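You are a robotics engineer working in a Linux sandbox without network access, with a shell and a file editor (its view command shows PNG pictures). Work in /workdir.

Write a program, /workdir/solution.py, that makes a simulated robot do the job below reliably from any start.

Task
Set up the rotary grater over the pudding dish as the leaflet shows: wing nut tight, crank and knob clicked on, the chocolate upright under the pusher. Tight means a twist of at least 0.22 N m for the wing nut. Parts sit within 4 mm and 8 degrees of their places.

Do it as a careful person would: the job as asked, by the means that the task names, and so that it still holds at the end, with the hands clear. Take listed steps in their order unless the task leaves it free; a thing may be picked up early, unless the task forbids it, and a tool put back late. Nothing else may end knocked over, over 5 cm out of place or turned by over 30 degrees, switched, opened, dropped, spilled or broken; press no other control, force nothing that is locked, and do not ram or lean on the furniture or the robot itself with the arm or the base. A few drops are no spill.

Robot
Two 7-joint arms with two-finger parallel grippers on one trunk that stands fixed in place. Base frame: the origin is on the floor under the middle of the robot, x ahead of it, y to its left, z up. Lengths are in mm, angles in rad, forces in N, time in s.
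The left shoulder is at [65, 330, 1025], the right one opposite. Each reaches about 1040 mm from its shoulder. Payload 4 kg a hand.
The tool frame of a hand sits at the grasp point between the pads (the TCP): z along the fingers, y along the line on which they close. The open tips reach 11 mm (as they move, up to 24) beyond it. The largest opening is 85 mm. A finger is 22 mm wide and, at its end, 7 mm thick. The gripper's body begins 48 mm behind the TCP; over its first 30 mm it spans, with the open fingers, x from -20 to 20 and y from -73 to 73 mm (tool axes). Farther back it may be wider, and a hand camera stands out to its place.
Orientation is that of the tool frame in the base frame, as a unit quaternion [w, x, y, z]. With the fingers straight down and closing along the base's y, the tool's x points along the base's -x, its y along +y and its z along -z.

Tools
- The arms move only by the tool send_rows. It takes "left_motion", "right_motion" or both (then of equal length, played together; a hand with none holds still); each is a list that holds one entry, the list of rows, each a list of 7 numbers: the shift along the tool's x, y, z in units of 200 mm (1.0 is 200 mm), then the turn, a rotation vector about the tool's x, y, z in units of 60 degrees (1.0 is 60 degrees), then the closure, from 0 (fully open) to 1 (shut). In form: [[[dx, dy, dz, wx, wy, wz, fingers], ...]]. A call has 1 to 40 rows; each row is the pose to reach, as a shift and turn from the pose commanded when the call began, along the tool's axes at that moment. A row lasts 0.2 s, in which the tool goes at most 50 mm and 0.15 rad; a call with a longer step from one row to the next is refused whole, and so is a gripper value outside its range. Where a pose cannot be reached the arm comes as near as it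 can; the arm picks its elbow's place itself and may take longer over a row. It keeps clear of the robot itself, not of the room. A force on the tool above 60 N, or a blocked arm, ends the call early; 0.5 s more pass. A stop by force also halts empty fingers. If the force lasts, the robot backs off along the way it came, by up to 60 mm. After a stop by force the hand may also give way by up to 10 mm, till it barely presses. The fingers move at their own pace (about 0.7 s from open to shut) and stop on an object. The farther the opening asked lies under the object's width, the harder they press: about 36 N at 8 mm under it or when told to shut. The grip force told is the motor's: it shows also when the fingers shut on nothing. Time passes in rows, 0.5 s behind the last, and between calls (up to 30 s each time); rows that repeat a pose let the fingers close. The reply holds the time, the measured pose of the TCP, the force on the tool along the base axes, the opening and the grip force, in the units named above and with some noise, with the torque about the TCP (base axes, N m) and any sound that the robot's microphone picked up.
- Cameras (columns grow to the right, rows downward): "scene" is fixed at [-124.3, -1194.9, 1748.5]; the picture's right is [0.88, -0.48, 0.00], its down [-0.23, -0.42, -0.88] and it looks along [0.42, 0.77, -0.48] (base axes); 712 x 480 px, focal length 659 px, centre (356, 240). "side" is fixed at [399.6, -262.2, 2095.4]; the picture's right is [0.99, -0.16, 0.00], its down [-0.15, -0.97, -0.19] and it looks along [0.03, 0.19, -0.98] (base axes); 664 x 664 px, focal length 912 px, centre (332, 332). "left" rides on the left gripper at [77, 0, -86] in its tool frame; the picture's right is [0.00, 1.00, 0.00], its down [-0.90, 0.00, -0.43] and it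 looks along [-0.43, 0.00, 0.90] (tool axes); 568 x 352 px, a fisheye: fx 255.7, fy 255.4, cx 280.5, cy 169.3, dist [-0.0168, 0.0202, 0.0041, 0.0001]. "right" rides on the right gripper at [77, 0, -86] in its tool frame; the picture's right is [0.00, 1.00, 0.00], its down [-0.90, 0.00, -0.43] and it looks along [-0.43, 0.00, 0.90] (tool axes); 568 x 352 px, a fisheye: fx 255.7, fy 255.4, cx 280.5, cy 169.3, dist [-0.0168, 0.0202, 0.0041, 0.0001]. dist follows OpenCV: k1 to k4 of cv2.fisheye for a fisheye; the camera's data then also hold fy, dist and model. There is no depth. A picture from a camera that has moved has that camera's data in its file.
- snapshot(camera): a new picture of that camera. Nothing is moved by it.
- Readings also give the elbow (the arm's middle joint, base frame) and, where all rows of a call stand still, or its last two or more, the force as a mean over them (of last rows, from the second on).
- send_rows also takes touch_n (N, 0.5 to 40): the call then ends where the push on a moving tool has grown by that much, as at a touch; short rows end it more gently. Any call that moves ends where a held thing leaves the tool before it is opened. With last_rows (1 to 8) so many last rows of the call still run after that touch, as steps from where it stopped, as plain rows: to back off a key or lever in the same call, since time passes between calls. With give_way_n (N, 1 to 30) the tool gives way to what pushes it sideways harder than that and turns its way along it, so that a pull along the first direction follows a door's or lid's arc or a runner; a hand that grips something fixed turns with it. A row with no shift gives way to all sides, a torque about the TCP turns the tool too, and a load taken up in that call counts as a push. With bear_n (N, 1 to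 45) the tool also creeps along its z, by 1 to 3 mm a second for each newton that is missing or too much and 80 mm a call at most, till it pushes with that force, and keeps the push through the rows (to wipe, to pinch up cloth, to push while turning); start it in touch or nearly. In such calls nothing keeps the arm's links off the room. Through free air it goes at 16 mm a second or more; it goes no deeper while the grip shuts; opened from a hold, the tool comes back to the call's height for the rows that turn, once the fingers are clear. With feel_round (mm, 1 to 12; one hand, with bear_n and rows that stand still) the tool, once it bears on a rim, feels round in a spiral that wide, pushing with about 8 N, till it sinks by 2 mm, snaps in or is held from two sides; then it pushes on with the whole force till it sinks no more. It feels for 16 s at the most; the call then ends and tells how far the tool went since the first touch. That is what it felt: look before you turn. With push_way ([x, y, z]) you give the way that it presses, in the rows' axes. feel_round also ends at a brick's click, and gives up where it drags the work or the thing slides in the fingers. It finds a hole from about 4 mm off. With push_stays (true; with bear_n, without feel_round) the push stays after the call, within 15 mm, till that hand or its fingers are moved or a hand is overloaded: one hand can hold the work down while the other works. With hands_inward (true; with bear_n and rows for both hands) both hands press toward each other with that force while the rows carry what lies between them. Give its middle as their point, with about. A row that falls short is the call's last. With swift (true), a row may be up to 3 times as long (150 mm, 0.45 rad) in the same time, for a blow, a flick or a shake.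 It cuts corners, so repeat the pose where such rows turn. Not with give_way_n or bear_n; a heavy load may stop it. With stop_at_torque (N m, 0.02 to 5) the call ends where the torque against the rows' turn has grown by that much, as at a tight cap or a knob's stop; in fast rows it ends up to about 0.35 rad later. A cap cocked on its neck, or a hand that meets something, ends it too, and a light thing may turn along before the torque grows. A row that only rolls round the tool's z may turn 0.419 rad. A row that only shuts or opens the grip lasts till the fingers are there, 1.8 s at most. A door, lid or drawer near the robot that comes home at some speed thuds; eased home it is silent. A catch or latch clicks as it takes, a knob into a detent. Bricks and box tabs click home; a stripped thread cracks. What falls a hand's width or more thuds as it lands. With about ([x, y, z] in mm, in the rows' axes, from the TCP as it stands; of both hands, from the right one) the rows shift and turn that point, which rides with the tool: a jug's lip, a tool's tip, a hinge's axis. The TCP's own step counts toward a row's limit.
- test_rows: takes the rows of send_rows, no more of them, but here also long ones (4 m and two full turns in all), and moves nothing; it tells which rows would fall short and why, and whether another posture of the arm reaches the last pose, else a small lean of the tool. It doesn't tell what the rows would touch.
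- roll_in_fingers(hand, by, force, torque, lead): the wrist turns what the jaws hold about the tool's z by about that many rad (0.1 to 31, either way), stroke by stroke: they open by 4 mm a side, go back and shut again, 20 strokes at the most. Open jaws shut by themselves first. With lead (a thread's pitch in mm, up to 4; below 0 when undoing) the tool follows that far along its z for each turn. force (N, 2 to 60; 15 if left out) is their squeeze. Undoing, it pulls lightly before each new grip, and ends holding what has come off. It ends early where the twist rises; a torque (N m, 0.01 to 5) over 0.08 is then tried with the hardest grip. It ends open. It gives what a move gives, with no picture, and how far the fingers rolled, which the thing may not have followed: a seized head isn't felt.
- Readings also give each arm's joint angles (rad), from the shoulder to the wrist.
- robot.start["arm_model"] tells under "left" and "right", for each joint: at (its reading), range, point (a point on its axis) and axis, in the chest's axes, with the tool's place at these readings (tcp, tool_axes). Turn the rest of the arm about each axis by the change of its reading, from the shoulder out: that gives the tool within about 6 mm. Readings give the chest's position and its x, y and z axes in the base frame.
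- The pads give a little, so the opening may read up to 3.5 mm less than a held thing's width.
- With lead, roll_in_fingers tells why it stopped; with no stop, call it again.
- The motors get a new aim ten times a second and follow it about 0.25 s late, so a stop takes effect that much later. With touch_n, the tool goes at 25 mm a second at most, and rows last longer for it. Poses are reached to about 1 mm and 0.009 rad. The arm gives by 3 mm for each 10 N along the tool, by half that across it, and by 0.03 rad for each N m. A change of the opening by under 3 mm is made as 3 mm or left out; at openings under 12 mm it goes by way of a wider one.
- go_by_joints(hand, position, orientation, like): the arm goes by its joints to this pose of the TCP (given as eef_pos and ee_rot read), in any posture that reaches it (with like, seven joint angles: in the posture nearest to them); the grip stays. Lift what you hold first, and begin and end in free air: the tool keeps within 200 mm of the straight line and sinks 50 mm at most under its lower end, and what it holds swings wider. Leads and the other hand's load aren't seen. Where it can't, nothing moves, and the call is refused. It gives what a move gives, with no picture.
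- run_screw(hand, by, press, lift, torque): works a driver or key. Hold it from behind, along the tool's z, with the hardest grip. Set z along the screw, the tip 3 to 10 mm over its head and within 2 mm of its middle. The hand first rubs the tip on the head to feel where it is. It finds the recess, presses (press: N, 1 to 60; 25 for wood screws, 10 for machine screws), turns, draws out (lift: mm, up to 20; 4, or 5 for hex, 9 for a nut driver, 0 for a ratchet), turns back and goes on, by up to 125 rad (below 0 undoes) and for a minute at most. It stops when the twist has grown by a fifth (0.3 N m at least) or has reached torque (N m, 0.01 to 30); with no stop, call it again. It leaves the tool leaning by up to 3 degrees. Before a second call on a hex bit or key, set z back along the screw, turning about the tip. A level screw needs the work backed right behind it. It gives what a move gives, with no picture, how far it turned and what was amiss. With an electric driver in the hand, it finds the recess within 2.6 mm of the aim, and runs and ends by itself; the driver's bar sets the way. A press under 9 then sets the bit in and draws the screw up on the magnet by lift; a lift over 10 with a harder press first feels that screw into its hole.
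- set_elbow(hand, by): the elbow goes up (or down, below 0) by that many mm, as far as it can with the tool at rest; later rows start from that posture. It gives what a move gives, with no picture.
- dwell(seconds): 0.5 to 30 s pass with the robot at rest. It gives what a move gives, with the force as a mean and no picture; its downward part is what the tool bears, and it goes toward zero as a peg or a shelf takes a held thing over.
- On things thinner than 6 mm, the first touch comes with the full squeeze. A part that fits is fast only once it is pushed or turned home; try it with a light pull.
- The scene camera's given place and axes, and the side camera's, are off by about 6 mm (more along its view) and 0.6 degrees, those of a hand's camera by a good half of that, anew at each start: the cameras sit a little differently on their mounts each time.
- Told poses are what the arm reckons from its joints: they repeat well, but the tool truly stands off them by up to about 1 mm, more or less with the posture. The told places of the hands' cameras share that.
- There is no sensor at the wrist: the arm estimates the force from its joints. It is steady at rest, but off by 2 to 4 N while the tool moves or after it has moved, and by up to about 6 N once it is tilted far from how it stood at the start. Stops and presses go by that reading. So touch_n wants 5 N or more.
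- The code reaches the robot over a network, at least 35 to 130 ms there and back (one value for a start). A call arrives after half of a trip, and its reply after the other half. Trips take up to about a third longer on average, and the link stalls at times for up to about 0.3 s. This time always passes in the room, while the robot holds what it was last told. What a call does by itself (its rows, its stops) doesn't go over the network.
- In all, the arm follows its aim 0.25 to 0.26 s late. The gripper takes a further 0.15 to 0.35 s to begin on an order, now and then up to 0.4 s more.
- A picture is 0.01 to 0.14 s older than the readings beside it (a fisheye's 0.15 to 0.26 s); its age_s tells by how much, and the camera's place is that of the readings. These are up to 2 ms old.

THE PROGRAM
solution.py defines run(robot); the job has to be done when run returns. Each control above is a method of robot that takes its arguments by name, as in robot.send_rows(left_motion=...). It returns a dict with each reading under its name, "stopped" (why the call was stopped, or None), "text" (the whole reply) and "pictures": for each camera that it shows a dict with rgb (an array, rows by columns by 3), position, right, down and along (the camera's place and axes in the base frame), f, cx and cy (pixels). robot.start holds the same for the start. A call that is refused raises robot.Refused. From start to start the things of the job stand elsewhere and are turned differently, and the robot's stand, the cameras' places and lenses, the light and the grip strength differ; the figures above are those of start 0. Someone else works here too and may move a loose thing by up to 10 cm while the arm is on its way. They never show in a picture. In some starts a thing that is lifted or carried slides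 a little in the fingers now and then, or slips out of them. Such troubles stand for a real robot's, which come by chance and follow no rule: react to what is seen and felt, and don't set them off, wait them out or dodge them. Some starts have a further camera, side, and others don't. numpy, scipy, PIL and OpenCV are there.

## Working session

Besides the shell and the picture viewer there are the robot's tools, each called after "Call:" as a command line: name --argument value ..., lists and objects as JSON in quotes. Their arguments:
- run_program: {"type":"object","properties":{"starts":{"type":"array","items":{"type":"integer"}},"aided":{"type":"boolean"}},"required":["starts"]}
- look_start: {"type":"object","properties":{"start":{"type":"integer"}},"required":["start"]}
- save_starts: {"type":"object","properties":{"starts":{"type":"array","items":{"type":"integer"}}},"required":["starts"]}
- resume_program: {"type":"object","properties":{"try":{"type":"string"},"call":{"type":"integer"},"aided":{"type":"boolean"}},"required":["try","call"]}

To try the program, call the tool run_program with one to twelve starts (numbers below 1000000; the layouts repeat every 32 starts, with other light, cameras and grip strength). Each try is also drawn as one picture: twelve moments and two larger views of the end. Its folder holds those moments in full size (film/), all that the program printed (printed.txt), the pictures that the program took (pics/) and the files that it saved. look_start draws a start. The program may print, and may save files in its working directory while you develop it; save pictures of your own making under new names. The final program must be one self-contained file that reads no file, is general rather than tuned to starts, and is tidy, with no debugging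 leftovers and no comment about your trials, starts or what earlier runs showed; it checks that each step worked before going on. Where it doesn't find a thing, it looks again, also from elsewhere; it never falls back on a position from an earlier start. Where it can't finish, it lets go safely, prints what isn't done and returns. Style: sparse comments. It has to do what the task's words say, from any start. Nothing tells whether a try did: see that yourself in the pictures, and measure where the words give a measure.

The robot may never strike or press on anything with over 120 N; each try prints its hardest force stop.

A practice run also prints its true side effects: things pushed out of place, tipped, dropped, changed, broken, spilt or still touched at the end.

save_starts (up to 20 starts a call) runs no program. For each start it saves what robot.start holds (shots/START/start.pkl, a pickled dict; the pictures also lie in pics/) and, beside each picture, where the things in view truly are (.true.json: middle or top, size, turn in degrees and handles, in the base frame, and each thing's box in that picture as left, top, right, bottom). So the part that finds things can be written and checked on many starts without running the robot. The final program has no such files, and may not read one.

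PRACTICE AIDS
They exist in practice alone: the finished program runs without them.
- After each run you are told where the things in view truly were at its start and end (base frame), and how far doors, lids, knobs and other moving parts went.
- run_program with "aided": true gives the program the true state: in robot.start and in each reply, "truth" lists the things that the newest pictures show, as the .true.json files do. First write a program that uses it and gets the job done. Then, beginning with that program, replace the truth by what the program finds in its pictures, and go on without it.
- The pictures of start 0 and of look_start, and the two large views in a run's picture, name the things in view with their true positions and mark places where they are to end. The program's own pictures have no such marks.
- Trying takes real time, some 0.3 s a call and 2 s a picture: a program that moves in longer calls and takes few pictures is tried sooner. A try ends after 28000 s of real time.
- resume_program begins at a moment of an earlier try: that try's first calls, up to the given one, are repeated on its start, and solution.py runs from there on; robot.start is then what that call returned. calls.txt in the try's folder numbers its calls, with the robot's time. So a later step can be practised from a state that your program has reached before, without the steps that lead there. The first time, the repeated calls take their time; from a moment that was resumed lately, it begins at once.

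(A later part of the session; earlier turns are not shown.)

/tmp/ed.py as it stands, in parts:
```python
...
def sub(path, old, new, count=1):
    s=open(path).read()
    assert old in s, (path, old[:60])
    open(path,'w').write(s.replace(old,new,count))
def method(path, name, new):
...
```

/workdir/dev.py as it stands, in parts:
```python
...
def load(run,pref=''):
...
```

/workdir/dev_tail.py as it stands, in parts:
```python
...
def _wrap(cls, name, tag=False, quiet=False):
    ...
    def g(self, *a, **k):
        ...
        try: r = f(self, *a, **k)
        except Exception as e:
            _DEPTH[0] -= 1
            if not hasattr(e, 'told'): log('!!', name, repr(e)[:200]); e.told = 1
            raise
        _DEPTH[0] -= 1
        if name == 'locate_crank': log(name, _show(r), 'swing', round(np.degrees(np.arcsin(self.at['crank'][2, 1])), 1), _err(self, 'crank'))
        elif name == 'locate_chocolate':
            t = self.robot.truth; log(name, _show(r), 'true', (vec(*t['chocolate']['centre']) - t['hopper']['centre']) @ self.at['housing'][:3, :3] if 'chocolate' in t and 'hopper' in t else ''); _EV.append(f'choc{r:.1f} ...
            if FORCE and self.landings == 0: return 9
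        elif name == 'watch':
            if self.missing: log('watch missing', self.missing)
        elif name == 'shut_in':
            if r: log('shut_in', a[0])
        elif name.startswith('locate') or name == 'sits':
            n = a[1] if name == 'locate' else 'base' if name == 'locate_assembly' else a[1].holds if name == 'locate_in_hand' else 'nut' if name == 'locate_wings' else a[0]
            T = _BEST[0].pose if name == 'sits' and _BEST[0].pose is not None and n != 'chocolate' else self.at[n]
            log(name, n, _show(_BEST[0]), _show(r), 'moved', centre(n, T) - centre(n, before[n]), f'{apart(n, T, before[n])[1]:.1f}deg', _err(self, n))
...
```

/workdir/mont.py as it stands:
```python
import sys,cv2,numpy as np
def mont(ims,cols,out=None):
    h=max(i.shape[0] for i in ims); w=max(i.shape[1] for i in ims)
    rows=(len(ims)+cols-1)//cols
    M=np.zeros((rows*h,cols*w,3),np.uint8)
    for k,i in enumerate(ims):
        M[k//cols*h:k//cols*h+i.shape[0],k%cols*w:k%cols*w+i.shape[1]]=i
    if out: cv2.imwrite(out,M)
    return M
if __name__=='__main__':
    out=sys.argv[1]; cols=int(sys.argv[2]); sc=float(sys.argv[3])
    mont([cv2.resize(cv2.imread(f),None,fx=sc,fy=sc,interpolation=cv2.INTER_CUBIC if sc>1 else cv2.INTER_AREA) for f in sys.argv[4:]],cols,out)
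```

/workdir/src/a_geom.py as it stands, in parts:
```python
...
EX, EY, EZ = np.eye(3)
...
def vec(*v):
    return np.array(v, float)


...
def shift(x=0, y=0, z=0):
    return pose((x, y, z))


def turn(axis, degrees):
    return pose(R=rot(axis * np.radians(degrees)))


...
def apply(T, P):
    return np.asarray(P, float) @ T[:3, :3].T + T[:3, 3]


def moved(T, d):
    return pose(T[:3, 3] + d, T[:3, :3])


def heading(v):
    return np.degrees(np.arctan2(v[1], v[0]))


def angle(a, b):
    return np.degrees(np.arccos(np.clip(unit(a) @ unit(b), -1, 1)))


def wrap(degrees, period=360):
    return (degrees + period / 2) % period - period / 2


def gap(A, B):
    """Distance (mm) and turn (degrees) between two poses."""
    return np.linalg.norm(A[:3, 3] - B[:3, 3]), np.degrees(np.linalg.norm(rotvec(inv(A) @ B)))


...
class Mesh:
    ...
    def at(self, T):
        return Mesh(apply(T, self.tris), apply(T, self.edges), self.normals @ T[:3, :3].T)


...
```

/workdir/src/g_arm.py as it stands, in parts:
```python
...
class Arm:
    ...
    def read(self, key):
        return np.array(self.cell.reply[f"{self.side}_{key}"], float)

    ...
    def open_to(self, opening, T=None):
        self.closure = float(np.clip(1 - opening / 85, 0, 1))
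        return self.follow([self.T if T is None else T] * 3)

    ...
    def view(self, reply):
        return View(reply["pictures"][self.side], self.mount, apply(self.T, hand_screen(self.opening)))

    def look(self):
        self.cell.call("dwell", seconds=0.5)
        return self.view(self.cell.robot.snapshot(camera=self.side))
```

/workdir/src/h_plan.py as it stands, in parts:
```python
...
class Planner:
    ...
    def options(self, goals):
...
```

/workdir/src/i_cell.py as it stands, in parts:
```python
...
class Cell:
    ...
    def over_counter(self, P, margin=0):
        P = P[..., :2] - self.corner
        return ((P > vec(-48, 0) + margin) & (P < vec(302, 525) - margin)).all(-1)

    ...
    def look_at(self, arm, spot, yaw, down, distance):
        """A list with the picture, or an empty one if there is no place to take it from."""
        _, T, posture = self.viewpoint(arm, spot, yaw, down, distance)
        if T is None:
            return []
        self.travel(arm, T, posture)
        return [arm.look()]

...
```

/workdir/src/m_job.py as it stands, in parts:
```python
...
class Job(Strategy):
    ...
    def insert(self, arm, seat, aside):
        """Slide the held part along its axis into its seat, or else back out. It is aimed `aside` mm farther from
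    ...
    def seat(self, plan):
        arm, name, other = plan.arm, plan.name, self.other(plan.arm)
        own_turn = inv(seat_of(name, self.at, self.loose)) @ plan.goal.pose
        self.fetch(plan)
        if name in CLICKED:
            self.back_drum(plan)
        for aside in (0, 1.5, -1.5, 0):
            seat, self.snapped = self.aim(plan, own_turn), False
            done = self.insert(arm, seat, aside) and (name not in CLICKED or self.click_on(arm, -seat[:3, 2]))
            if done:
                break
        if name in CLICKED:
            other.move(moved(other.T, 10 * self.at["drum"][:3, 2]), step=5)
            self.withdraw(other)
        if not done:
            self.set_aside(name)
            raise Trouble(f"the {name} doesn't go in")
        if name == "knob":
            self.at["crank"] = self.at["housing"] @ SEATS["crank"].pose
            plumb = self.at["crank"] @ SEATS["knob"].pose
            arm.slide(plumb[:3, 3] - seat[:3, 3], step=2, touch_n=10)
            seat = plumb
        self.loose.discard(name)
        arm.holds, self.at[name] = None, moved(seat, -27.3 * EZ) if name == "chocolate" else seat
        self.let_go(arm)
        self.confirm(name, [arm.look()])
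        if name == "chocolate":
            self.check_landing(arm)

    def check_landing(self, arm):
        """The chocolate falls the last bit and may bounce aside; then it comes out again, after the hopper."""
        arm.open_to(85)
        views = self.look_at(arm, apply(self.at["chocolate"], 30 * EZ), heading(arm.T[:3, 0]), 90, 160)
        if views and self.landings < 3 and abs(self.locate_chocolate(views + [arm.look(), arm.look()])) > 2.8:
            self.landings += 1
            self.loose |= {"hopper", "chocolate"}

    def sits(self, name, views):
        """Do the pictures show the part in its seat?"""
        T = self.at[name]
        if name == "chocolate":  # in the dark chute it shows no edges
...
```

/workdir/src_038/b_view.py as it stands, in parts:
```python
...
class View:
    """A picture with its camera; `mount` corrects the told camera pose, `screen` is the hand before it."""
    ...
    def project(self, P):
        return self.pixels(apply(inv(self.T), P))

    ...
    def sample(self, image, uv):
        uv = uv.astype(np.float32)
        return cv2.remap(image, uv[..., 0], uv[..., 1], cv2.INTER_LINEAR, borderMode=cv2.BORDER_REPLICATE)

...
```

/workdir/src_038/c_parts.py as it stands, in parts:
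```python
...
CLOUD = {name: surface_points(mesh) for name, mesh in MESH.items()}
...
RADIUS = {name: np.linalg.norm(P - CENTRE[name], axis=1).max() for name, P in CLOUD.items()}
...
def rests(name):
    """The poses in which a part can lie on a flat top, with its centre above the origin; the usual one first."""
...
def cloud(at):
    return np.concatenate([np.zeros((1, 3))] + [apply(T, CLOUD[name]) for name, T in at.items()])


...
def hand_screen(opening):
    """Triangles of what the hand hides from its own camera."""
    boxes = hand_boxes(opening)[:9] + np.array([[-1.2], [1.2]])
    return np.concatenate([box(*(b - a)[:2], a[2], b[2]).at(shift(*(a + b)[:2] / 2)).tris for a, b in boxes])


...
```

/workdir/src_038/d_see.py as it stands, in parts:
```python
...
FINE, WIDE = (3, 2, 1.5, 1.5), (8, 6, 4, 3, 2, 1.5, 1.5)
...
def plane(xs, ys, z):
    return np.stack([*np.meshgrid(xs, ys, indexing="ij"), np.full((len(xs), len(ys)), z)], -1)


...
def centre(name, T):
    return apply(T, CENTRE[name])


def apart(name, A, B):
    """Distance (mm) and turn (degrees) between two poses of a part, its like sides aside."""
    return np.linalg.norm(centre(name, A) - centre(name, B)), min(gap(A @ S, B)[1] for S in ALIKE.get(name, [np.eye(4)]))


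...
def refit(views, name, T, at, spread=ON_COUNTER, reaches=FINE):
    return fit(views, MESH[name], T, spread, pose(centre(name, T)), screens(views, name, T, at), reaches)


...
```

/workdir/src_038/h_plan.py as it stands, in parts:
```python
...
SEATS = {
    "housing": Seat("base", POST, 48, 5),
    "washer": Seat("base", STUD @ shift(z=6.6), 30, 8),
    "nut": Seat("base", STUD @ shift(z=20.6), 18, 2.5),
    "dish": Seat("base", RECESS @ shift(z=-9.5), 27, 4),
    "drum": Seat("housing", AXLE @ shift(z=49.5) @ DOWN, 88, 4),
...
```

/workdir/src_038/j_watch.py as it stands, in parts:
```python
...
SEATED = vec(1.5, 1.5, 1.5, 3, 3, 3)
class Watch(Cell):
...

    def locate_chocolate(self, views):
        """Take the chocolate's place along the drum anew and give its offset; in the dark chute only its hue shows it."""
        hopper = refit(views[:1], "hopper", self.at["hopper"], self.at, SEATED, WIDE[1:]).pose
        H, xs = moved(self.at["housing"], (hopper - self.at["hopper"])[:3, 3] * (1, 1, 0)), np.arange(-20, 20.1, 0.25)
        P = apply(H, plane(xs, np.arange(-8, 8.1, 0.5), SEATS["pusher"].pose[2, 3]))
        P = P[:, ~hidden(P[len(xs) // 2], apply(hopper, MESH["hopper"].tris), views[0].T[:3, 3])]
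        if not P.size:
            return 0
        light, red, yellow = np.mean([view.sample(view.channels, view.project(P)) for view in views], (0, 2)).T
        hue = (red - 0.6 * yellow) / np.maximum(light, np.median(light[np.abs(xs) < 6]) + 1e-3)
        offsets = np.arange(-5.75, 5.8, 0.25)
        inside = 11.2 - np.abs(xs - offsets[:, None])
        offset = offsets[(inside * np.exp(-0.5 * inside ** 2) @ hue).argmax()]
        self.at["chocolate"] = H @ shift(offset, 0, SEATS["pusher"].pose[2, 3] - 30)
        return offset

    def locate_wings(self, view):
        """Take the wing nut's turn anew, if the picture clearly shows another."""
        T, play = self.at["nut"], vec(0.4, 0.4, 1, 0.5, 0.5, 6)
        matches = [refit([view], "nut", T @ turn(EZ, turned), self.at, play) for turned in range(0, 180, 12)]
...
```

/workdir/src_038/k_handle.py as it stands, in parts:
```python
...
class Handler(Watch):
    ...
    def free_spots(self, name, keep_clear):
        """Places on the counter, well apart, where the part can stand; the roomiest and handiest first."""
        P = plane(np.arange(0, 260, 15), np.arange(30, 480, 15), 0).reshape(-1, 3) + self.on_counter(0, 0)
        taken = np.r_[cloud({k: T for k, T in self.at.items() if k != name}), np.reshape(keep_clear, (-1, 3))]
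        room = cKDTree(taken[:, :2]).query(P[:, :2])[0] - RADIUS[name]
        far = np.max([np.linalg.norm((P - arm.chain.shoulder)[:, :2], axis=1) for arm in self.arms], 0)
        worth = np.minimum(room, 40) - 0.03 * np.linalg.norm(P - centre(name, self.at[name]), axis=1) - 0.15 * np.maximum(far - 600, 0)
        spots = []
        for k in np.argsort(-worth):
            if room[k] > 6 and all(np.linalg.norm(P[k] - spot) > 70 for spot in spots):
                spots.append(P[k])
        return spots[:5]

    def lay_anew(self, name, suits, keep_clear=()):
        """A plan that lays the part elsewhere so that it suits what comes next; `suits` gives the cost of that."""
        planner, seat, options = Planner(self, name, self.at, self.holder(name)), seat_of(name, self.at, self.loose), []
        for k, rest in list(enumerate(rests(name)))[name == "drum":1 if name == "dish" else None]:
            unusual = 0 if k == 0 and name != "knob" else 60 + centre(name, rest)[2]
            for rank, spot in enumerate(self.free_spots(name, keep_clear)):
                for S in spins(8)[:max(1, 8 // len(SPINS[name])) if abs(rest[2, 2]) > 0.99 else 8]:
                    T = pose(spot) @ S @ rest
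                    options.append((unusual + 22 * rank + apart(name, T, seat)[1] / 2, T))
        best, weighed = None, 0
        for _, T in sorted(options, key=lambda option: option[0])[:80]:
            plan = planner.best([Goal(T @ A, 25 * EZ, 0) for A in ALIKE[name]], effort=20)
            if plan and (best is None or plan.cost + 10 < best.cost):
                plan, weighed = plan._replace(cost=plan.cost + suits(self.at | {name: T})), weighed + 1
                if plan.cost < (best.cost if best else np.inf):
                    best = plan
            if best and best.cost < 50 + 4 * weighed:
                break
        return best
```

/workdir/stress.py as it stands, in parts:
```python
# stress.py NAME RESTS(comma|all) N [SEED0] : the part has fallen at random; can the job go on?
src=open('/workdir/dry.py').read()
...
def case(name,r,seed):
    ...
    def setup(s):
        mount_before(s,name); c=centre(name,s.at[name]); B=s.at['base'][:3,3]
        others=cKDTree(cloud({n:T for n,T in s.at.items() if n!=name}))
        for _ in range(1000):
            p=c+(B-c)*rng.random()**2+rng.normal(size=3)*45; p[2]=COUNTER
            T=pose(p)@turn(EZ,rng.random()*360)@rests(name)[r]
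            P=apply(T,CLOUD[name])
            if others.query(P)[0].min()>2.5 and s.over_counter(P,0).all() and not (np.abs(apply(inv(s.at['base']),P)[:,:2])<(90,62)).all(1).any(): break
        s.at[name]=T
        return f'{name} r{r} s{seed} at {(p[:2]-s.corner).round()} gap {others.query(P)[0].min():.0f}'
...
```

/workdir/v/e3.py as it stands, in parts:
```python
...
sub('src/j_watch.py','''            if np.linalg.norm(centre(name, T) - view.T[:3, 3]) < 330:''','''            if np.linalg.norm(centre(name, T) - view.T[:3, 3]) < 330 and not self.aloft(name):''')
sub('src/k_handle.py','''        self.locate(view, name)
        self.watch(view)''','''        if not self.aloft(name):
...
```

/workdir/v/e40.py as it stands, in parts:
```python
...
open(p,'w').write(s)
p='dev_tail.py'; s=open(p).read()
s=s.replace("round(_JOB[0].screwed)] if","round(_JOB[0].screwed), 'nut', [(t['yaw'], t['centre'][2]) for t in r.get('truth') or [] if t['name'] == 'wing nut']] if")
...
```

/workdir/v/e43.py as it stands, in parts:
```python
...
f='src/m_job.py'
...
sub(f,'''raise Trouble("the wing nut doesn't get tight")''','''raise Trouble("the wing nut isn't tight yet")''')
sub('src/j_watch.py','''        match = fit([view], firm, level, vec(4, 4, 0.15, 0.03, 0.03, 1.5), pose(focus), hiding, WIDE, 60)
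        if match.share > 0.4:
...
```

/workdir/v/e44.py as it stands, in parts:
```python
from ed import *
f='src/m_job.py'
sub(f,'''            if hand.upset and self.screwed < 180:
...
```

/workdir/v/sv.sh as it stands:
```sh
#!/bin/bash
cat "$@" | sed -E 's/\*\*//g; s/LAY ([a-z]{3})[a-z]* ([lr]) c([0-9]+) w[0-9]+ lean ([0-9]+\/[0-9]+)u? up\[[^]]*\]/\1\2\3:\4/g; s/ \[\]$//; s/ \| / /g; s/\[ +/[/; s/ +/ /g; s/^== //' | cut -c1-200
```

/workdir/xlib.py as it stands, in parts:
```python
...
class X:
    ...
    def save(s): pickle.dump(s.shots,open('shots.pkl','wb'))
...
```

```bash
cd /workdir && cat > v/chd.py <<'EOF'
from dev import *
D=[]
for d in sorted(glob.glob('runs/03[2-9]_start*')):
    key=f"{int(d[5:8])}:{d.split('start')[1]}"
    try: S=load(key)
    except Exception: continue
    L=[]
    for s,v in S:
        if not s['truth']: continue
        T={t['name']:t for t in s['truth']}
        if 'chocolate chunk' in T and 'grater hopper' in T and 'chocolate' not in s['state']['loose']:
            c,h=T['chocolate chunk'],T['grater hopper']; R=s['state']['at']['housing'][:3,:3]
            L.append((s,((vec(*c['centre'])-h['centre'])@R),c['tilt'],wrap(c['yaw']-h['yaw'],90)))
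    if L:
        print(key,L[0][1][:2].round(1),'t',L[0][2],'y',round(L[0][3]),'| end',L[-1][1][:2].round(1),'t',L[-1][2],'y',round(L[-1][3]),end=' ;; ' )
        D.append((key,[l for l in L if 'pusher' in l[0]['state']['loose'] and 'chocolate' in l[0]['tag']]))
pickle.dump(D,open('/tmp/choc.pkl','wb'))
EOF
./py v/chd.py | sed -E 's/\[ +/[/g; s/ +/ /g; s/\. / /g; s/\.\]/]/g; s/\.0//g'; f=$(grep -l '^D ' runs/*/trace.txt); for x in $f; do grep '^D ' $x | awk '{k=$2" "$3" "$4" "$5; a[k]=a[k]" "$NF} END{for(k in a) print k": "a[k]}'; done
```

```text
32:0 [-0 -2] t 2 y 1 | end [-0 -2] t 2 y 1 ;; 32:11 [0 1] t 6 y 1 | end [0 2] t 4 y 1 ;; 32:12 [-1 1] t 6 y 0 | end [-1 1] t 1 y 0 ;; 32:13 [-0 -3] t 2 y 0 | end [0 -3] t 3 y 0 ;; 32:19 [1 0] t 2 y 0 | end [1 0] t 2 y -1 ;; 32:2 [-0 2] t 1 y -5 | end [-0 2] t 1 y -5 ;; 32:26 [-6 2] t 3 y 0 | end [-6 1.9] t 0 y 0 ;; 32:6 [0 1] t 3 y 3 | end [0 1] t 3 y 3 ;; 32:9 [-1 -1] t 8 y 0 | end [-2.1 -1.9] t 2 y -1 ;; 34:26 [1 -1] t 5 y 0 | end [-0.9 -3 ] t 2 y 0 ;; 35:1 [-2.9 -2.1] t 3 y 0 | end [-1 1] t 1 y 2 ;; 35:10 [-3 2] t 4 y -2 | end [-3 2] t 2 y -2 ;; 35:14 [-1 -0] t 4 y 7 | end [-1 -0] t 2 y 8 ;; 35:15 [-1.1 -3 ] t 3 y 0 | end [-1.1 -3 ] t 2 y 0 ;; 35:16 [0.1 -1 ] t 1 y -9 | end [0.1 -1 ] t 1 y -10 ;; 35:17 [0 1] t 5 y 0 | end [-1 2] t 4 y 0 ;; 35:18 [1 1] t 3 y 9 | end [2 1] t 2 y 9 ;; 35:21 [-3.9 -0.7] t 2 y 4 | end [-0.6 -2.2] t 1 y 0 ;; 35:22 [0 3] t 3 y 0 | end [0 1] t 2 y -1 ;; 35:4 [0.9 1.1] t 4 y -3 | end [0.8 1.1] t 3 y -3 ;; 35:7 [2.9 -1.3] t 2 y -8 | end [2.9 -1.3] t 3 y -5 ;; 35:8 [-1 0] t 3 y -4 | end [-1 0] t 3 y -3 ;; 36:24 [2 2] t 4 y 0 | end [2 2] t 4 y 0 ;; 36:25 [-0.1 2 ] t 5 y 0 | end [-0.1 2 ] t 3 y 0 ;; 36:30 [0.9 2 ] t 2 y 1 | end [1 1] t 2 y 1 ;; 36:32 [-1 -1] t 7 y 0 | end [-1 -0] t 2 y 0 ;; 36:35 [-0.9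 -1.1] t 7 y 3 | end [-1 -0.1] t 3 y 1 ;; 36:37 [-0.1 -1 ] t 3 y 0 | end [-1.1 -0.9] t 3 y 0 ;; 36:43 [-1 -1] t 6 y 0 | end [-1 0] t 1 y 0 ;; 36:60 [-3 0.1] t 3 y 1 | end [-2 -0.9] t 1 y 1 ;; 36:61 [-0.3 -1 ] t 5 y 0 | end [-0 -0] t 2 y 0 ;; 37:24 [0.2 -3 ] t 2 y 0 | end [0.1 -2 ] t 1 y -1 ;; 37:27 [1 2] t 3 y 0 | end [1 2] t 3 y 0 ;; 37:31 [0 -1] t 8 y 0 | end [0 -1] t 0 y 1 ;; 37:33 [1 -1] t 6 y 1 | end [1.1 -2 ] t 2 y 0 ;; 37:34 [-2 1] t 7 y -3 | end [-2 -0] t 1 y -3 ;; 37:36 [0 -0] t 0 y 0 | end [0 -0] t 0 y 0 ;; 37:38 [-1 1] t 2 y 0 | end [-1 1] t 2 y 0 ;; 37:39 [-0.2 -2 ] t 3 y -3 | end [-0.2 -2 ] t 1 y -3 ;; 37:41 [2.9 -2.1] t 4 y 0 | end [-1 1] t 1 y 0 ;; 37:52 [-1.9 2.1] t 2 y 0 | end [-1.9 2.1] t 2 y 0 ;; 38:30 [-2 1] t 0 y 2 | end [-3 0.9] t 0 y 3 ;; 38:40 [-1.1 -3 ] t 2 y 0 | end [-1 -2] t 2 y 0 ;; 38:42 [-2 1] t 3 y 4 | end [-2 1] t 2 y 4 ;; 38:44 [0 3] t 1 y -1 | end [0 3] t 1 y 0 ;; 38:45 [-1 -1] t 5 y 0 | end [-1 -1] t 2 y 1 ;; 38:46 [0 -1] t 5 y 1 | end [0.1 -2 ] t 3 y 0 ;; 38:47 [1 -3] t 3 y 0 | end [1 -2] t 1 y 0 ;; 38:48 [0.1 -1 ] t 5 y 1 | end [0.1 -1 ] t 2 y 1 ;; 38:49 [0 1] t 7 y 0 | end [0.1 2 ] t 2 y 0 ;; 38:50 [-3 1.9] t 2 y 0 | end [-3 1.9] t 1 y 0 ;; 38:51 [-2 1] t 0 y -1 | end [-2 1] t 0 y -1 ;; 38:53 [0.4 -2 ] t 2 y -1 | end [0.4 -2 ] t 2 y -1 ;; x 30 10 0:  1 -1 0 -2
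x 0 5 0:  -1 1 1 0
y 0 5 0:  0 0 0
x 30 5 0:  0 0 0
y 0 10 0:  0 1 -1 0
x 0 10 0:  -1 0 0 3
x 0 10 1:  0 -1 -2 1
```

```bash
cd /workdir && cat > v/chv.py <<'EOF'
from dev import *
D=pickle.load(open('/tmp/choc.pkl','rb'))
def mk(s):
    c=s['cam']; return View(s['pic'],s.get('mount'),apply(s[c],hand_screen(s['op'][c=='right'])))
cases=[]
for key,L in D:
    if int(key[:2])<35: continue
    # groups of three pictures from one place
    g=[]
    for l in L:
        if g and gap(l[0][l[0]['cam']],g[-1][0][g[-1][0]['cam']])[0]>0.5: g=[]
        g.append(l)
        if len(g)==3:
            s=g[0][0]; at=s['state']['at']; views=[mk(x[0]) for x in g]
            hopper=refit(views[:1],'hopper',at['hopper'],at,SEATED,WIDE[1:]).pose
            H=moved(at['housing'],(hopper-at['hopper'])[:3,3]*(1,1,0))
            cases.append((key,[x[0] for x in g],H,hopper,g[0][1],g[0][2],g[0][3])); g=[]
pickle.dump(cases,open('/tmp/choc2.pkl','wb')); print(len(cases))
cases.sort(key=lambda c:-abs(c[6]))
ims=[]
for key,S,H,hopper,off,tilt,yaw in cases[:16]:
    xs=np.arange(-22,22,0.3); P=apply(H,plane(xs,xs,142.5))
    rgb=np.mean([mk(s).sample(mk(s).rgb,mk(s).project(P)) for s in S],0)
    m=np.median(rgb[50:-50,50:-50]); im=np.clip(rgb/m*110,0,255).astype(np.uint8)[...,::-1].copy()
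    cv2.putText(im,f'{key} y{yaw:.0f} m{m:.0f}',(2,12),0,0.42,(0,0,255),1); ims.append(cv2.resize(im,None,fx=1.5,fy=1.5))
cv2.imwrite('/tmp/a.png',np.vstack([np.hstack(ims[i:i+4]) for i in range(0,16,4)]))
EOF
./py v/chv.py
```

```text
46
```

View /tmp/a.png

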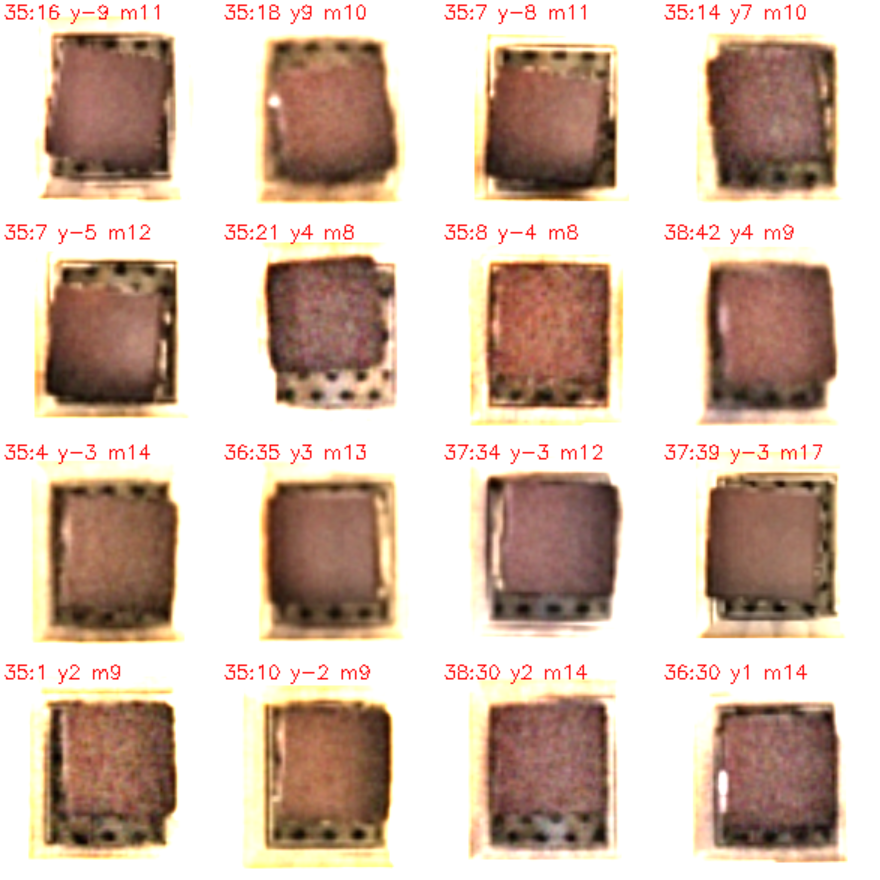

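```bash
cd /workdir && cat > v/chy.py <<'EOF'
from dev import *
cases=pickle.load(open('/tmp/choc2.pkl','rb'))
def mk(s):
    c=s['cam']; return View(s['pic'],s.get('mount'),apply(s[c],hand_screen(s['op'][c=='right'])))
def est(views,H,hopper,wl=0.0,sig=1.0,ky=0.6,clip=9,half=11.2):
    xs=np.arange(-20,20.1,0.5); G=plane(xs,xs,142.5); best=(-np.inf,)
    X,Y=np.abs(G[...,0]),np.abs(G[...,1])
    inside=half-np.maximum(X,Y)
    pattern=(inside*np.exp(-0.5*(inside/sig)**2)*(np.minimum(X,Y)<9.5)).astype(np.float32)
    for yaw in np.arange(-16,16.1,1):
        P=apply(H@turn(EZ,yaw),G)
        light,red,yellow=np.mean([v.sample(v.channels,v.project(P)) for v in views],0).transpose(2,0,1)
        m=np.median(light[np.maximum(X,Y)<6])+1e-3
        hue=(red-ky*yellow)/np.maximum(light,m)-wl*np.minimum(np.abs(np.log(np.maximum(light,0.1*m)/m)),clip)
        sc=cv2.filter2D(hue.astype(np.float32),-1,pattern)+np.where((X<6)&(Y<5),0,-1e9)
        i=sc.argmax()
        best=max(best,(sc.flat[i],yaw,tuple((turn(EZ,yaw)[:3,:3]@G.reshape(-1,3)[i])[:2])))
    return best
V=[[mk(s) for s in c[1]] for c in cases]
if __name__=='__main__':
  for kw in eval(sys.argv[1]):
    R=[]
    for (key,S,H,hopper,off,tilt,yaw),views in zip(cases,V):
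        sc,y,(a,b)=est(views,H,hopper,**kw); R.append((y-yaw,a-off[0],b-off[1],yaw,y))
    R=np.array(R); print(kw,'rms',np.sqrt((R[:,:3]**2).mean(0)).round(2),'max',np.abs(R[:,:3]).max(0).round(1),'big',[(round(t),round(e)) for t,e in R[:,3:] if abs(t)>4.5 or abs(e)>4.5])
EOF
./py v/chy.py "[dict(),dict(sig=0.7),dict(sig=1.4),dict(ky=0.3),dict(ky=1.0),dict(wl=0.3,clip=0.7),dict(wl=0.6,clip=0.5),dict(wl=1,clip=0.3)]"
```

```text
{} rms [2.35 0.85 1.23] max [8.  1.9 3.5] big [(7, 4), (-9, -10), (9, 9), (4, 8), (-8, -11), (-5, -8), (-4, -7), (0, 8), (0, -6), (4, 6)]
{'sig': 0.7} rms [2.6  0.89 1.23] max [10.   1.9  3.5] big [(2, 6), (7, 4), (-9, -10), (9, 7), (4, 6), (-8, -11), (-5, -8), (0, 5), (0, 10), (0, -6), (4, 6)]
{'sig': 1.4} rms [2.09 0.91 1.2 ] max [7.  2.  3.5] big [(7, 6), (-9, -10), (9, 10), (4, 8), (-8, -11), (-5, -8), (-4, -6), (0, 7), (0, -5), (4, 6)]
{'ky': 0.3} rms [2.07 0.87 1.24] max [5.  1.9 3. ] big [(7, 5), (-9, -11), (9, 9), (-3, -5), (-8, -13), (-5, -10), (0, -5), (4, 5)]
{'ky': 1.0} rms [2.36 0.92 1.34] max [7.  2.1 3.9] big [(7, 3), (-9, -10), (9, 9), (4, 7), (-8, -10), (-5, -7), (-4, -6), (0, 7), (0, -5), (4, 6), (0, 5)]
{'wl': 0.3, 'clip': 0.7} rms [2.16 1.07 1.15] max [6.  2.6 3. ] big [(7, 1), (-9, -7), (9, 7), (-8, -11), (-5, -10), (0, 5)]
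{'wl': 0.6, 'clip': 0.5} rms [2.03 1.15 1.13] max [6.  2.6 3. ] big [(7, 1), (-9, -6), (9, 8), (-3, -5), (-8, -11), (-5, -6), (1, 7)]
{'wl': 1, 'clip': 0.3} rms [2.45 1.06 1.29] max [5.  2.6 3.5] big [(7, 4), (-9, -6), (9, 7), (-3, -5), (-8, -10), (-5, -10), (0, 5), (1, 6), (0, 5)]
```

```bash
cd /workdir && cat > v/chy2.py <<'EOF'
exec(open('v/chy.py').read().split("if __name__")[0])
import itertools
xs=np.arange(-20,20.1,0.5); G=plane(xs,xs,142.5); X,Y=np.abs(G[...,0]),np.abs(G[...,1]); YAW=np.arange(-16,16.1,1)
R0=[np.array([np.mean([v.sample(v.channels,v.project(apply(c[2]@turn(EZ,yaw),G))) for v in views],0) for yaw in YAW]) for c,views in zip(cases,V)]
def est(I,sig,ky,lo,up,ext,half,soft):
    light,red,yellow=np.moveaxis(I,-1,0); mid=np.maximum(X,Y)<6
    m=np.median(light[16][mid])+1e-3
    hue=(red-ky*yellow)/np.maximum(light,m); h0=np.median(hue[16][mid])
    F=np.clip(hue-h0,-lo,0.3*lo)/lo-up*np.clip(np.log(np.maximum(light,0.1*m)/m)-0.2,0,0.7)
    inside=half-np.maximum(X,Y); pattern=(inside*np.exp(-0.5*(inside/sig)**2)*(np.minimum(X,Y)<ext)).astype(np.float32)
    S=np.array([cv2.filter2D(f.astype(np.float32),-1,pattern) for f in F])+np.where((X<6)&(Y<5),0,-1e9)
    best=S.reshape(len(YAW),-1).max(1); k=best.argmax(); i=S[k].argmax()
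    w=np.maximum(best-best.max()*(1-soft),0)+1e-12*(np.arange(len(YAW))==k)
    return (w@YAW/w.sum(),*(turn(EZ,YAW[k])[:3,:3]@G.reshape(-1,3)[i])[:2])
out=[]
for p in itertools.product((1.0,1.5,2.0),(0.3,0.6),(0.15,0.3,1),(0,0.7),(9.5,11.5),(11.2,),(0.15,)):
    R=np.array([(*(np.array(est(I,*p))-(c[6],*c[4][:2])),c[6]) for I,c in zip(R0,cases)])
    out.append((np.sqrt((R[:,0]**2).mean()),p,R))
for r,p,R in sorted(out,key=lambda o:o[0])[:8]:
    print(p,'rms',np.sqrt((R[:,:3]**2).mean(0)).round(2),'max',np.abs(R[:,:3]).max(0).round(1),'big',[(round(t),round(t+e)) for e,t in R[:,[0,3]] if abs(t)>4.5 or abs(e+t)>4.5])
print(np.round(np.percentile([o[0] for o in out],[10,50,90]),2))
EOF
time ./py v/chy2.py
```

```text
(2.0, 0.6, 1, 0, 9.5, 11.2, 0.15) rms [1.48 1.   1.23] max [3.7 2.5 3.5] big [(7, 3), (-9, -7), (9, 6), (-8, -7), (-5, -5)]
(1.5, 0.6, 0.3, 0, 9.5, 11.2, 0.15) rms [1.55 0.91 1.21] max [4.4 2.1 3.5] big [(7, 5), (-9, -8), (9, 7), (4, 5), (-8, -8), (-5, -6), (-4, -5), (4, 5)]
(1.5, 0.6, 1, 0, 11.5, 11.2, 0.15) rms [1.56 0.91 1.2 ] max [4.3 2.  3.5] big [(7, 4), (-9, -8), (9, 7), (-8, -8), (-5, -6), (4, 5)]
(1.5, 0.6, 0.3, 0.7, 9.5, 11.2, 0.15) rms [1.56 1.15 1.19] max [3.9 3.  3.6] big [(7, 3), (-9, -8), (9, 7), (4, 5), (-8, -9), (-5, -7)]
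(1.5, 0.6, 0.3, 0, 11.5, 11.2, 0.15) rms [1.57 0.91 1.24] max [4.2 2.  3.5] big [(7, 4), (-9, -8), (9, 5), (-8, -8), (-5, -5), (-4, -5)]
(1.0, 0.6, 0.3, 0.7, 9.5, 11.2, 0.15) rms [1.58 0.92 1.19] max [4.6 2.  3.5] big [(7, 3), (-9, -10), (9, 8), (4, 6), (-8, -10), (-5, -7), (0, -5), (4, 5)]
(2.0, 0.6, 1, 0, 11.5, 11.2, 0.15) rms [1.59 0.95 1.21] max [4.9 2.5 3.5] big [(7, 3), (-9, -7), (9, 4), (-8, -6), (-5, -4)]
(1.5, 0.6, 1, 0, 9.5, 11.2, 0.15) rms [1.6  0.89 1.2 ] max [4.4 2.1 3.5] big [(7, 4), (-9, -9), (9, 8), (-8, -9), (-5, -7), (4, 5)]
[1.6  2.06 2.38]
real	1m54.647s
user	1m49.844s
sys	0m4.286s
```

```bash
cd /workdir && cat > v/chy3.py <<'EOF'
exec(open('v/chy2.py').read().split("out=[]")[0])
rows=[]
class W: pass
for I,c,views in zip(R0,cases,V):
    key,S,H,hopper,off,tilt,yaw=c
    a,x,y=est(I,1.5,0.6,0.5,0,10,11.2,0.15)
    w=W(); w.at=dict(S[0]['state']['at']); x1=Watch.locate_chocolate(w,views)
    def rel(s):
        T={t['name']:t for t in s['truth']}; h=T['grater housing']; R=turn(EZ,h['yaw'])[:3,:3]
        return ((vec(*T['chocolate chunk']['centre'])-h['centre'])@R-(-2.5,21.9,0))[:2]
    A=[s for s,v in load(key) if s['truth'] and s['state']['n']>=S[0]['state']['n'] and {'grater housing','chocolate chunk'}<={t['name'] for t in s['truth']}]
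    k=next((i for i,s in enumerate(A) if 'chocolate' in s['state']['loose']),len(A))
    T={t['name']:t for t in S[0]['truth']}; hp=((vec(*T['grater hopper']['centre'])-T['grater housing']['centre'])@turn(EZ,T['grater housing']['yaw'])[:3,:3]-(-2.5,21.9,0))[:2]
    rows.append((x1,x,y,a,*rel(S[0]),*rel(A[k-1]),yaw,k<len(A),*hp))
R=np.array(rows); np.save('/tmp/ch.npy',R)
print('hopper off',R[:,10:12].mean(0),R[:,10:12].std(0))
for n,i,j in (('x1d',0,4),('x2d',1,4),('y',2,5),('y end',2,7),('yaw',3,8)):
    p=np.polyfit(R[:,i],R[:,j],1); print(n,p.round(2),np.std(np.polyval(p,R[:,i])-R[:,j]).round(2),'raw',np.sqrt(np.mean((R[:,i]-R[:,j])**2)).round(2))
for r in sorted(rows,key=lambda r:-np.hypot(*r[6:8]))[:14]: print(np.round(r[:10],1),round(np.hypot(*r[6:8]),1))
EOF
./py v/chy3.py
```

```text
hopper off [-0.09 -0.03] [0.48 0.58]
x1d [0.86 0.01] 0.8 raw 0.83
x2d [0.88 0.08] 0.81 raw 0.85
y [0.95 0.55] 1.03 raw 1.19
y end [0.87 0.6 ] 0.97 raw 1.22
yaw [0.84 0.42] 1.37 raw 1.54
[-3.8 -3.8 -2.4  4.2 -3.5 -1.7 -3.5 -1.7  4.   1. ] 3.9
[-3.5 -3.6 -2.4 -1.4 -3.2 -2.1 -3.2 -2.1  0.   1. ] 3.8
[ 3.2  2.9 -2.1 -2.8  3.2 -1.9  3.2 -1.9  0.   1. ] 3.7
[-2.2 -2.   0.  -0.1 -2.9  2.  -2.9  2.   0.   0. ] 3.5
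[-1.5 -1.5  0.6 -2.6 -2.5  2.1 -2.5  2.1 -2.   0. ] 3.3
[ 3.2  3.3 -1.2 -8.9  2.6 -1.8  2.6 -1.8 -8.   1. ] 3.2
[ 2.8  2.3 -1.3 -6.9  2.6 -1.8  2.6 -1.8 -5.   0. ] 3.2
[-0.8 -1.   2.  -2.8 -0.1  3.1 -0.1  3.1 -1.   0. ] 3.1
[ 0.5  0.5  1.5 -0.1 -0.1  2.1 -0.1  3.1  0.   0. ] 3.1
[-2.5 -2.5 -0.6  1.5 -2.9  1.  -2.9  1.   2.   0. ] 3.1
[-1.5 -1.5 -2.5  0.6 -1.2 -2.8 -1.2 -2.8  0.   0. ] 3.1
[-1.  -0.9 -2.5  0.5  0.8 -1.9  0.8 -2.9  1.   0. ] 3.1
[ 0.5  0.5 -3.  -0.1 -0.1 -3.1 -0.1 -3.1  0.   0. ] 3.1
[-2.2 -2.1  1.4  1.6 -2.4  2.9 -2.3  1.9  2.   0. ] 3.0
```

```bash
cd /workdir && ./py - <<'EOF'
import sys; sys.path.insert(0,'/workdir')
from ed import *
method('src/j_watch.py','locate_chocolate','''
    def locate_chocolate(self, views):
        """Take the chocolate's place anew and give its offsets and its twist; in the dark chute only its hue shows it."""
        hopper = refit(views[:1], "hopper", self.at["hopper"], self.at, SEATED, WIDE[1:]).pose
        top = moved(self.at["housing"], (hopper - self.at["hopper"])[:3, 3] * (1, 1, 0)) @ SEATS["pusher"].pose
        P, twists = plane(np.arange(-20, 20.1, 0.5), np.arange(-20, 20.1, 0.5), 0), np.arange(-16, 17)
        near, far = np.sort(np.abs(P[..., :2]), -1).transpose(2, 0, 1)
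        square = ((11.2 - far) * np.exp(-0.5 * ((11.2 - far) / 1.5) ** 2) * (near < 10)).astype(np.float32)
        middle, scores = far < 6, []
        for twist in twists:
            spots = apply(top @ turn(EZ, twist), P)
            light, red, yellow = np.mean([view.sample(view.channels, view.project(spots)) for view in views], 0).transpose(2, 0, 1)
            hue = (red - 0.6 * yellow) / np.maximum(light, np.median(light[middle]) + 1e-3)
            scores.append(cv2.filter2D(np.clip(hue - np.median(hue[middle]), -0.5, 0.15).astype(np.float32), -1, square)[middle])
        best = np.max(scores, 1)
        x, y, _ = apply(turn(EZ, twists[best.argmax()]), P[middle][scores[best.argmax()].argmax()])
        self.at["chocolate"] = top @ shift(x, np.clip(y, -3, 3), -30)
        return x, y, np.average(twists, weights=np.maximum(best - 0.85 * best.max(), 1e-9))
''')
method('src/m_job.py','check_landing','''
    def check_landing(self, arm):
        """The chocolate falls the last bit and may bounce aside or askew; then it comes out again, after the hopper."""
        arm.open_to(85)
        views = self.look_at(arm, apply(self.at["chocolate"], 30 * EZ), heading(arm.T[:3, 0]), 90, 160)
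        if views and self.landings < 3:
            x, y, twist = self.locate_chocolate(views + [arm.look() for _ in range(4)])
            if np.hypot(x, 0.65 * y) > 2.9 or abs(twist) > 5.3:
                self.landings += 1
                self.loose |= {"hopper", "chocolate"}
''')
sub('dev_tail.py',"_EV.append(f'choc{r:.1f}","_EV.append(f'choc{np.round(r,1)}")
sub('dev_tail.py',"if FORCE and self.landings == 0: return 9","if FORCE and self.landings == 0: return 9, 0, 0")
EOF
grep -n "choc{" dev_tail.py | cut -c200-400; cat > v/chy4.py <<'EOF'
exec(open('v/chy.py').read().split("if __name__")[0])
R0=np.load('/tmp/ch.npy'); import time
class W: pass
R=[]; t=time.time()
for c,views,r in zip(cases,V,R0):
    w=W(); w.at=dict(c[1][0]['state']['at']); x,y,a=Watch.locate_chocolate(w,views); R.append((x,y,a))
    if np.hypot(x,.65*y)>2.9 or abs(a)>5.3 or np.hypot(*r[6:8])>3.3 or abs(r[8])>6: print(c[0],np.round([x,y,a],1),r[[6,7,8]].round(1),np.hypot(x,.65*y)>2.9 or abs(a)>5.3)
print(np.sqrt(((np.array(R)-R0[:,[4,5,8]])**2).mean(0)),(time.time()-t)/len(R))
EOF
./py v/chy4.py
```

```text
_EV.append(f'choc{np.round(r,1)}')
35:1 [-3.5 -2.4 -1.1] [-3.2 -2.1  0. ] True
35:14 [-0.9 -1.1  4.3] [-1.9 -1.   7. ] False
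35:16 [-0.7 -0.9 -8.7] [ 0.3 -1.  -9. ] True
35:18 [1.9 0.8 8. ] [2.1 1.1 9. ] True
35:21 [-3.8 -2.4  4.2] [-3.5 -1.7  4. ] True
35:7 [ 3.3 -1.2 -9. ] [ 2.6 -1.8 -8. ] True
35:7 [ 2.3 -1.3 -6.8] [ 2.6 -1.8 -5. ] True
37:41 [ 2.9 -2.1 -2.9] [ 3.2 -1.9  0. ] True
37:52 [-3.   1.1 -0.9] [-1.7  2.3  0. ] True
38:45 [-0.9 -5.5  0.1] [-1.9 -1.   0. ] True
38:50 [-2.  0. -0.] [-2.9  2.   0. ] False
[0.85 1.26 1.53] 0.06875746146492336
```

```bash
cd /workdir && ./py - <<'EOF'
import sys; sys.path.insert(0,'/workdir')
from ed import *
sub('src/j_watch.py','''        self.at["chocolate"] = top @ shift(x, np.clip(y, -3, 3), -30)
''','''        y = np.clip(y, -3, 3)
        self.at["chocolate"] = top @ shift(x, y, -30)
''')
sub('stress.py',"rng.random()**2+rng.normal(size=3)*45","rng.random()**4+rng.normal(size=3)*25")
EOF
export OMP_NUM_THREADS=1 OPENBLAS_NUM_THREADS=1
(timeout 560 ./py stress.py housing 1,3,4,5 3 > /tmp/s3.txt 2>&1 &) ; (timeout 200 ./py stress.py drum 1 8; timeout 360 ./py stress.py pusher,hopper 1,2 6 10) > /tmp/s4.txt 2>&1; v/sv.sh /tmp/s3.txt; v/sv.sh /tmp/s4.txt | grep -v -E "gap [0-9]+ [a-z]{3}[RL] OK"; wc -l /tmp/s4.txt
```

```text
20 129s 160 housing r1 s0 at [128. 415.] gap 7 cral32:10/10 nutl35:0/0 disl29:30/30 knol20:4/8 wasr20:0/0 wasr20:0/0 wasr20:0/0 wasr20:0/0 LOST there is no way to bring the housing to its place
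14 27s 130 housing r1 s1 at [65. 442.] gap 36 knor19:4/8 nutr34:0/0 disr25:30/30 hopr9:10/10 wasr23:0/0 chor15:20/20 LOST there is no way to take the housing
5 3s 20 drum r1 s0 at [209. 315.] gap 4 drum l c37 w52 lean 21/10 OK
28 9s 45 drum r1 s1 at [210. 424.] gap 14 pusl47:40/40 drum l c33 w52 lean 8/10 OK
8 16s 50 drum r1 s2 at [198. 296.] gap 3 drur57:15/28 druL OK
10 4s 26 drum r1 s3 at [237. 393.] gap 8 drum l c34 w52 lean 7/60 OK
1 7s 48 drum r1 s4 at [243. 384.] gap 3 hopr30:60/60 drum r c32 w52 lean 8/10 OK
29 94s 46 drum r1 s5 at [173. 295.] gap 9 (89s) drur63:35/28 druL OK
21 11s 0 pusher r1 s10 at [13. 162.] gap 6 LOST there is no way to take the pusher
13 3s 44 pusher r1 s13 at [208. 161.] gap 29 pusr25:0/0 pusR OK
30 6s 50 pusher r2 s11 at [24. 110.] gap 30 pusl32:0/0 pusR OK
20 5s 49 pusher r2 s12 at [231. 78.] gap 102 pusr31:10/10 pusR OK
1 6s 49 pusher r2 s13 at [263. 146.] gap 100 pusr38:10/10 pusR OK
30 5s 48 hopper r1 s11 at [260. 229.] gap 67 hopl23:10/10 hopR OK
20 6s 47 hopper r1 s14 at [58. 131.] gap 15 hopr31:0/0 hopR OK
21 8s 51 hopper r2 s10 at [221. 34.] gap 120 hopr44:20/20 hopR OK
1 6s 53 hopper r2 s13 at [202. 217.] gap 28 hopr32:0/0 hopR OK
10 6s 49 hopper r2 s15 at [230. 220.] gap 24 hopr33:10/10 hopR OK
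32 /tmp/s4.txt
```

```bash
cd /workdir && pkill -f stress.py; ./py -c "
from dev import *
print({k:round(v) for k,v in RADIUS.items()})"; export OMP_NUM_THREADS=1 OPENBLAS_NUM_THREADS=1
(timeout 560 ./py stress.py housing 3 8 > /tmp/s3.txt 2>&1 &) ; timeout 560 ./py stress.py housing 4,5 4 > /tmp/s4.txt 2>&1; v/sv.sh /tmp/s3.txt /tmp/s4.txt
```

```text
{'base': 104, 'housing': 98, 'washer': 11, 'nut': 19, 'dish': 33, 'drum': 61, 'rest': 35, 'crank': 41, 'knob': 20, 'hopper': 38, 'chocolate': 22, 'pusher': 34}
30 3s 24 housing r3 s0 at [150. 410.] gap 15 housing l c41 w32 lean 12/70 OK
12 4s 23 housing r3 s1 at [11. 415.] gap 26 houR OK
30 3s 21 housing r3 s2 at [101. 413.] gap 17 housing l c35 w40 lean 22/60 OK
2 12s 23 housing r3 s3 at [44. 449.] gap 21 housing l c43 w32 lean 2/80 OK
3 29s 133 housing r3 s4 at [96. 467.] gap 52 knol9:4/8 hopr10:20/20 wasr21:0/0 disl28:20/20 chor12:0/0 nutl30:10/10 LOST there is no way to take the housing
9 5s 26 housing r3 s5 at [96. 458.] gap 32 housing r c30 w40 lean 42/40u OK
9 4s 21 housing r3 s6 at [107. 444.] gap 41 housing r c44 w32 lean 12/70 OK
27 5s 24 housing r3 s7 at [41. 458.] gap 10 houR OK
13 5s 21 housing r4 s0 at [70. 442.] gap 13 houR OK
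7 149s 159 housing r4 s1 at [121. 461.] gap 26 (26s) disl23:0/0 nutr47:10/10 chor16:10/10 crar28:10/10 wasr21:0/0 wasr20:0/0 wasr20:0/0 wasr20:0/0 LOST there is no way to bring the housing to its plac
6 82s 113 housing r4 s2 at [71. 411.] gap 11 hopr16:20/20 (30s) wasr38:20/20 (30s) pusr25:10/10 houl68:10/80 houR OK
1 5s 42 housing r4 s3 at [100. 419.] gap 8 hopr5:0/0 houR OK
1 183s 186 housing r5 s0 at [131. 443.] gap 4 hopr5:0/0 nutr31:10/10 disr21:30/30 (27s) knor29:16/8 chor14:20/20 (39s) houl97:0/0 hour94:20/20 (29s) hour93:20/20 (28s) hour93:20/20 LOST there is no wa
14 28s 156 housing r5 s1 at [39. 452.] gap 42 knor19:4/8 nutr34:0/0 crar31:0/0 hopr10:10/10 disl26:10/10 wasr23:0/0 chor15:20/20 LOST there is no way to take the housing
15 11s 55 housing r5 s2 at [65. 432.] gap 20 hour29:10/80 houL OK
17 9s 51 housing r5 s3 at [50. 431.] gap 35 houl39:10/80 houL OK
```

```bash
cd /workdir && ./py - <<'EOF'
import sys; sys.path.insert(0,'/workdir')
from ed import *
sub('src/k_handle.py','''query(P[:, :2])[0] - RADIUS[name]''','''query(P[:, :2])[0] - min(RADIUS[name], 65)''')
sub('src/k_handle.py','''        for k, rest in list(enumerate(rests(name)))[name == "drum":1 if name == "dish" else None]:
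            unusual = 0 if k == 0 and name != "knob" else 60 + centre(name, rest)[2]
''','''        others = cKDTree(cloud({k: T for k, T in self.at.items() if k != name}))
        for k, rest in list(enumerate(rests(name)))[name == "drum":1 if name == "dish" else None]:
            unusual = 0 if k == 0 and name != "knob" else 60 + centre(name, rest)[2]
            if k and name in ("housing", "crank", "nut") and angle(rest[2, :3], self.at[name][2, :3]) < 10:
                unusual = 20
''')
sub('src/k_handle.py','''                    options.append((unusual + 22 * rank + apart(name, T, seat)[1] / 2, T))
''','''                    P = apply(T, CLOUD[name][::4])
                    if self.over_counter(P).all() and others.query(P, distance_upper_bound=6)[0].min() > 5:
                        options.append((unusual + 22 * rank + apart(name, T, seat)[1] / 2, T))
''')
EOF
cat > /tmp/c.py <<'EOF'
import sys; A=sys.argv[1:]; sys.argv=['x']
from stress import *
for a in A:
    n,r,s=a.split(':'); case(n,int(r),int(s))
EOF
export OMP_NUM_THREADS=1 OPENBLAS_NUM_THREADS=1
(timeout 560 ./py /tmp/c.py housing:3:4 housing:4:1 housing:1:1 nut:1:3 nut:4:0 > /tmp/s3.txt 2>&1 &) ; timeout 560 ./py /tmp/c.py housing:5:1 housing:5:0 housing:4:2 pusher:1:10 > /tmp/s4.txt 2>&1; v/sv.sh /tmp/s3.txt /tmp/s4.txt
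```

```text
3 5s 42 housing r3 s4 at [96. 467.] gap 52 houl43:12/70 houL OK
14 27s 76 housing r5 s1 at [39. 452.] gap 42 knor19:4/8 houl93:10/80 houL OK
1 37s 96 housing r5 s0 at [131. 443.] gap 4 hopr5:0/0 nutr31:10/10 houl58:0/0 houL OK
6 9s 74 housing r4 s2 at [71. 411.] gap 11 hopr16:20/20 houl48:0/0 houR OK
21 10s 0 pusher r1 s10 at [13. 162.] gap 6 LOST there is no way to take the pusher
```

```bash
cd /workdir && export OMP_NUM_THREADS=1 OPENBLAS_NUM_THREADS=1
(timeout 1500 ./py /tmp/c.py nut:1:3 nut:4:0 housing:1:1 housing:4:1 > /tmp/s3.txt 2>&1 &) ; timeout 1500 ./py dry.py $(seq 0 31) > /tmp/s4.txt 2>&1; v/sv.sh /tmp/s3.txt; v/sv.sh /tmp/s4.txt | sed -E 's/ [a-z]{3}[RL]\b//g; s/ tight[RL][0-9]+//; s/ lean / /g'
```

```text
Still running in the background as job /tmp/bash_jobs.1000/bba987cf6046 (pid 13020).
```

```bash
cat /tmp/bash_jobs.1000/bba987cf6046/stdout; cd /workdir
```

```text
17 9s 46 nut r1 s3 at [130. 161.] gap 16 pusr13:0/0 nut r c36 w34 lean == 7 393s 159 housing r4 s1 at [121. 461.] gap 26 (29s) disl23:0/0 (36s) LAY nut r c47 w16 lean 10/10 == 14 335s 189 housing r1 s
7 343s 159 housing r4 s1 at [121. 461.] gap 26 (46s) disl23:0/0 (53s) nutr47:10/10 (37s) chor16:10/10 (41s) crar39:0/0 (39s) wasr20:0/0 (40s) wasr20:0/0 (39s) wasr20:0/0 (45s) wasr20:0/0 LOST there is
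0 131s 322 (83s) pusr12:20/20 crar35:10/10
1 50s 292 hopr5:0/0
2 42s 286 drum l c36 w52 0/15
3 40s 271
4 51s 279 knor17:4/8
5 34s 275 crank r c30 w25 30/76u
6 37s 293 hopr16:20/20
7 39s 270 nut r c37 w34 20/20
8 41s 260
9 23s 270 drum l c33 w52 0/15
10 34s 291 crank r c30 w25 10/81 pusr17:10/10
11 25s 266 drum l c34 w52 10/46
12 25s 287 nut l c33 w34 10/10
13 29s 305 drur47:40/44 drum l c41 w52 38/10
14 33s 301 knor19:4/8
15 35s 313 chol13:0/0
16 35s 311 crar57:30/30 crank r c45 w25 30/76u
17 34s 288 pusr13:0/0
18 25s 277 drur44:40/45 drum l c41 w52 25/60
19 34s 291
20 31s 275 crank r c31 w25 20/73
21 32s 283 knob r c38 w24 22/25
22 29s 269
23 33s 296 TURN
24 44s 293 knol15:4/8
25 31s 280
26 26s 275 TURN
27 29s 279
28 29s 295 pusr14:20/20
29 31s 268 crank r c38 w25 10/80
30 22s 255
31 32s 293 TURN chol13:0/0 TURN
```

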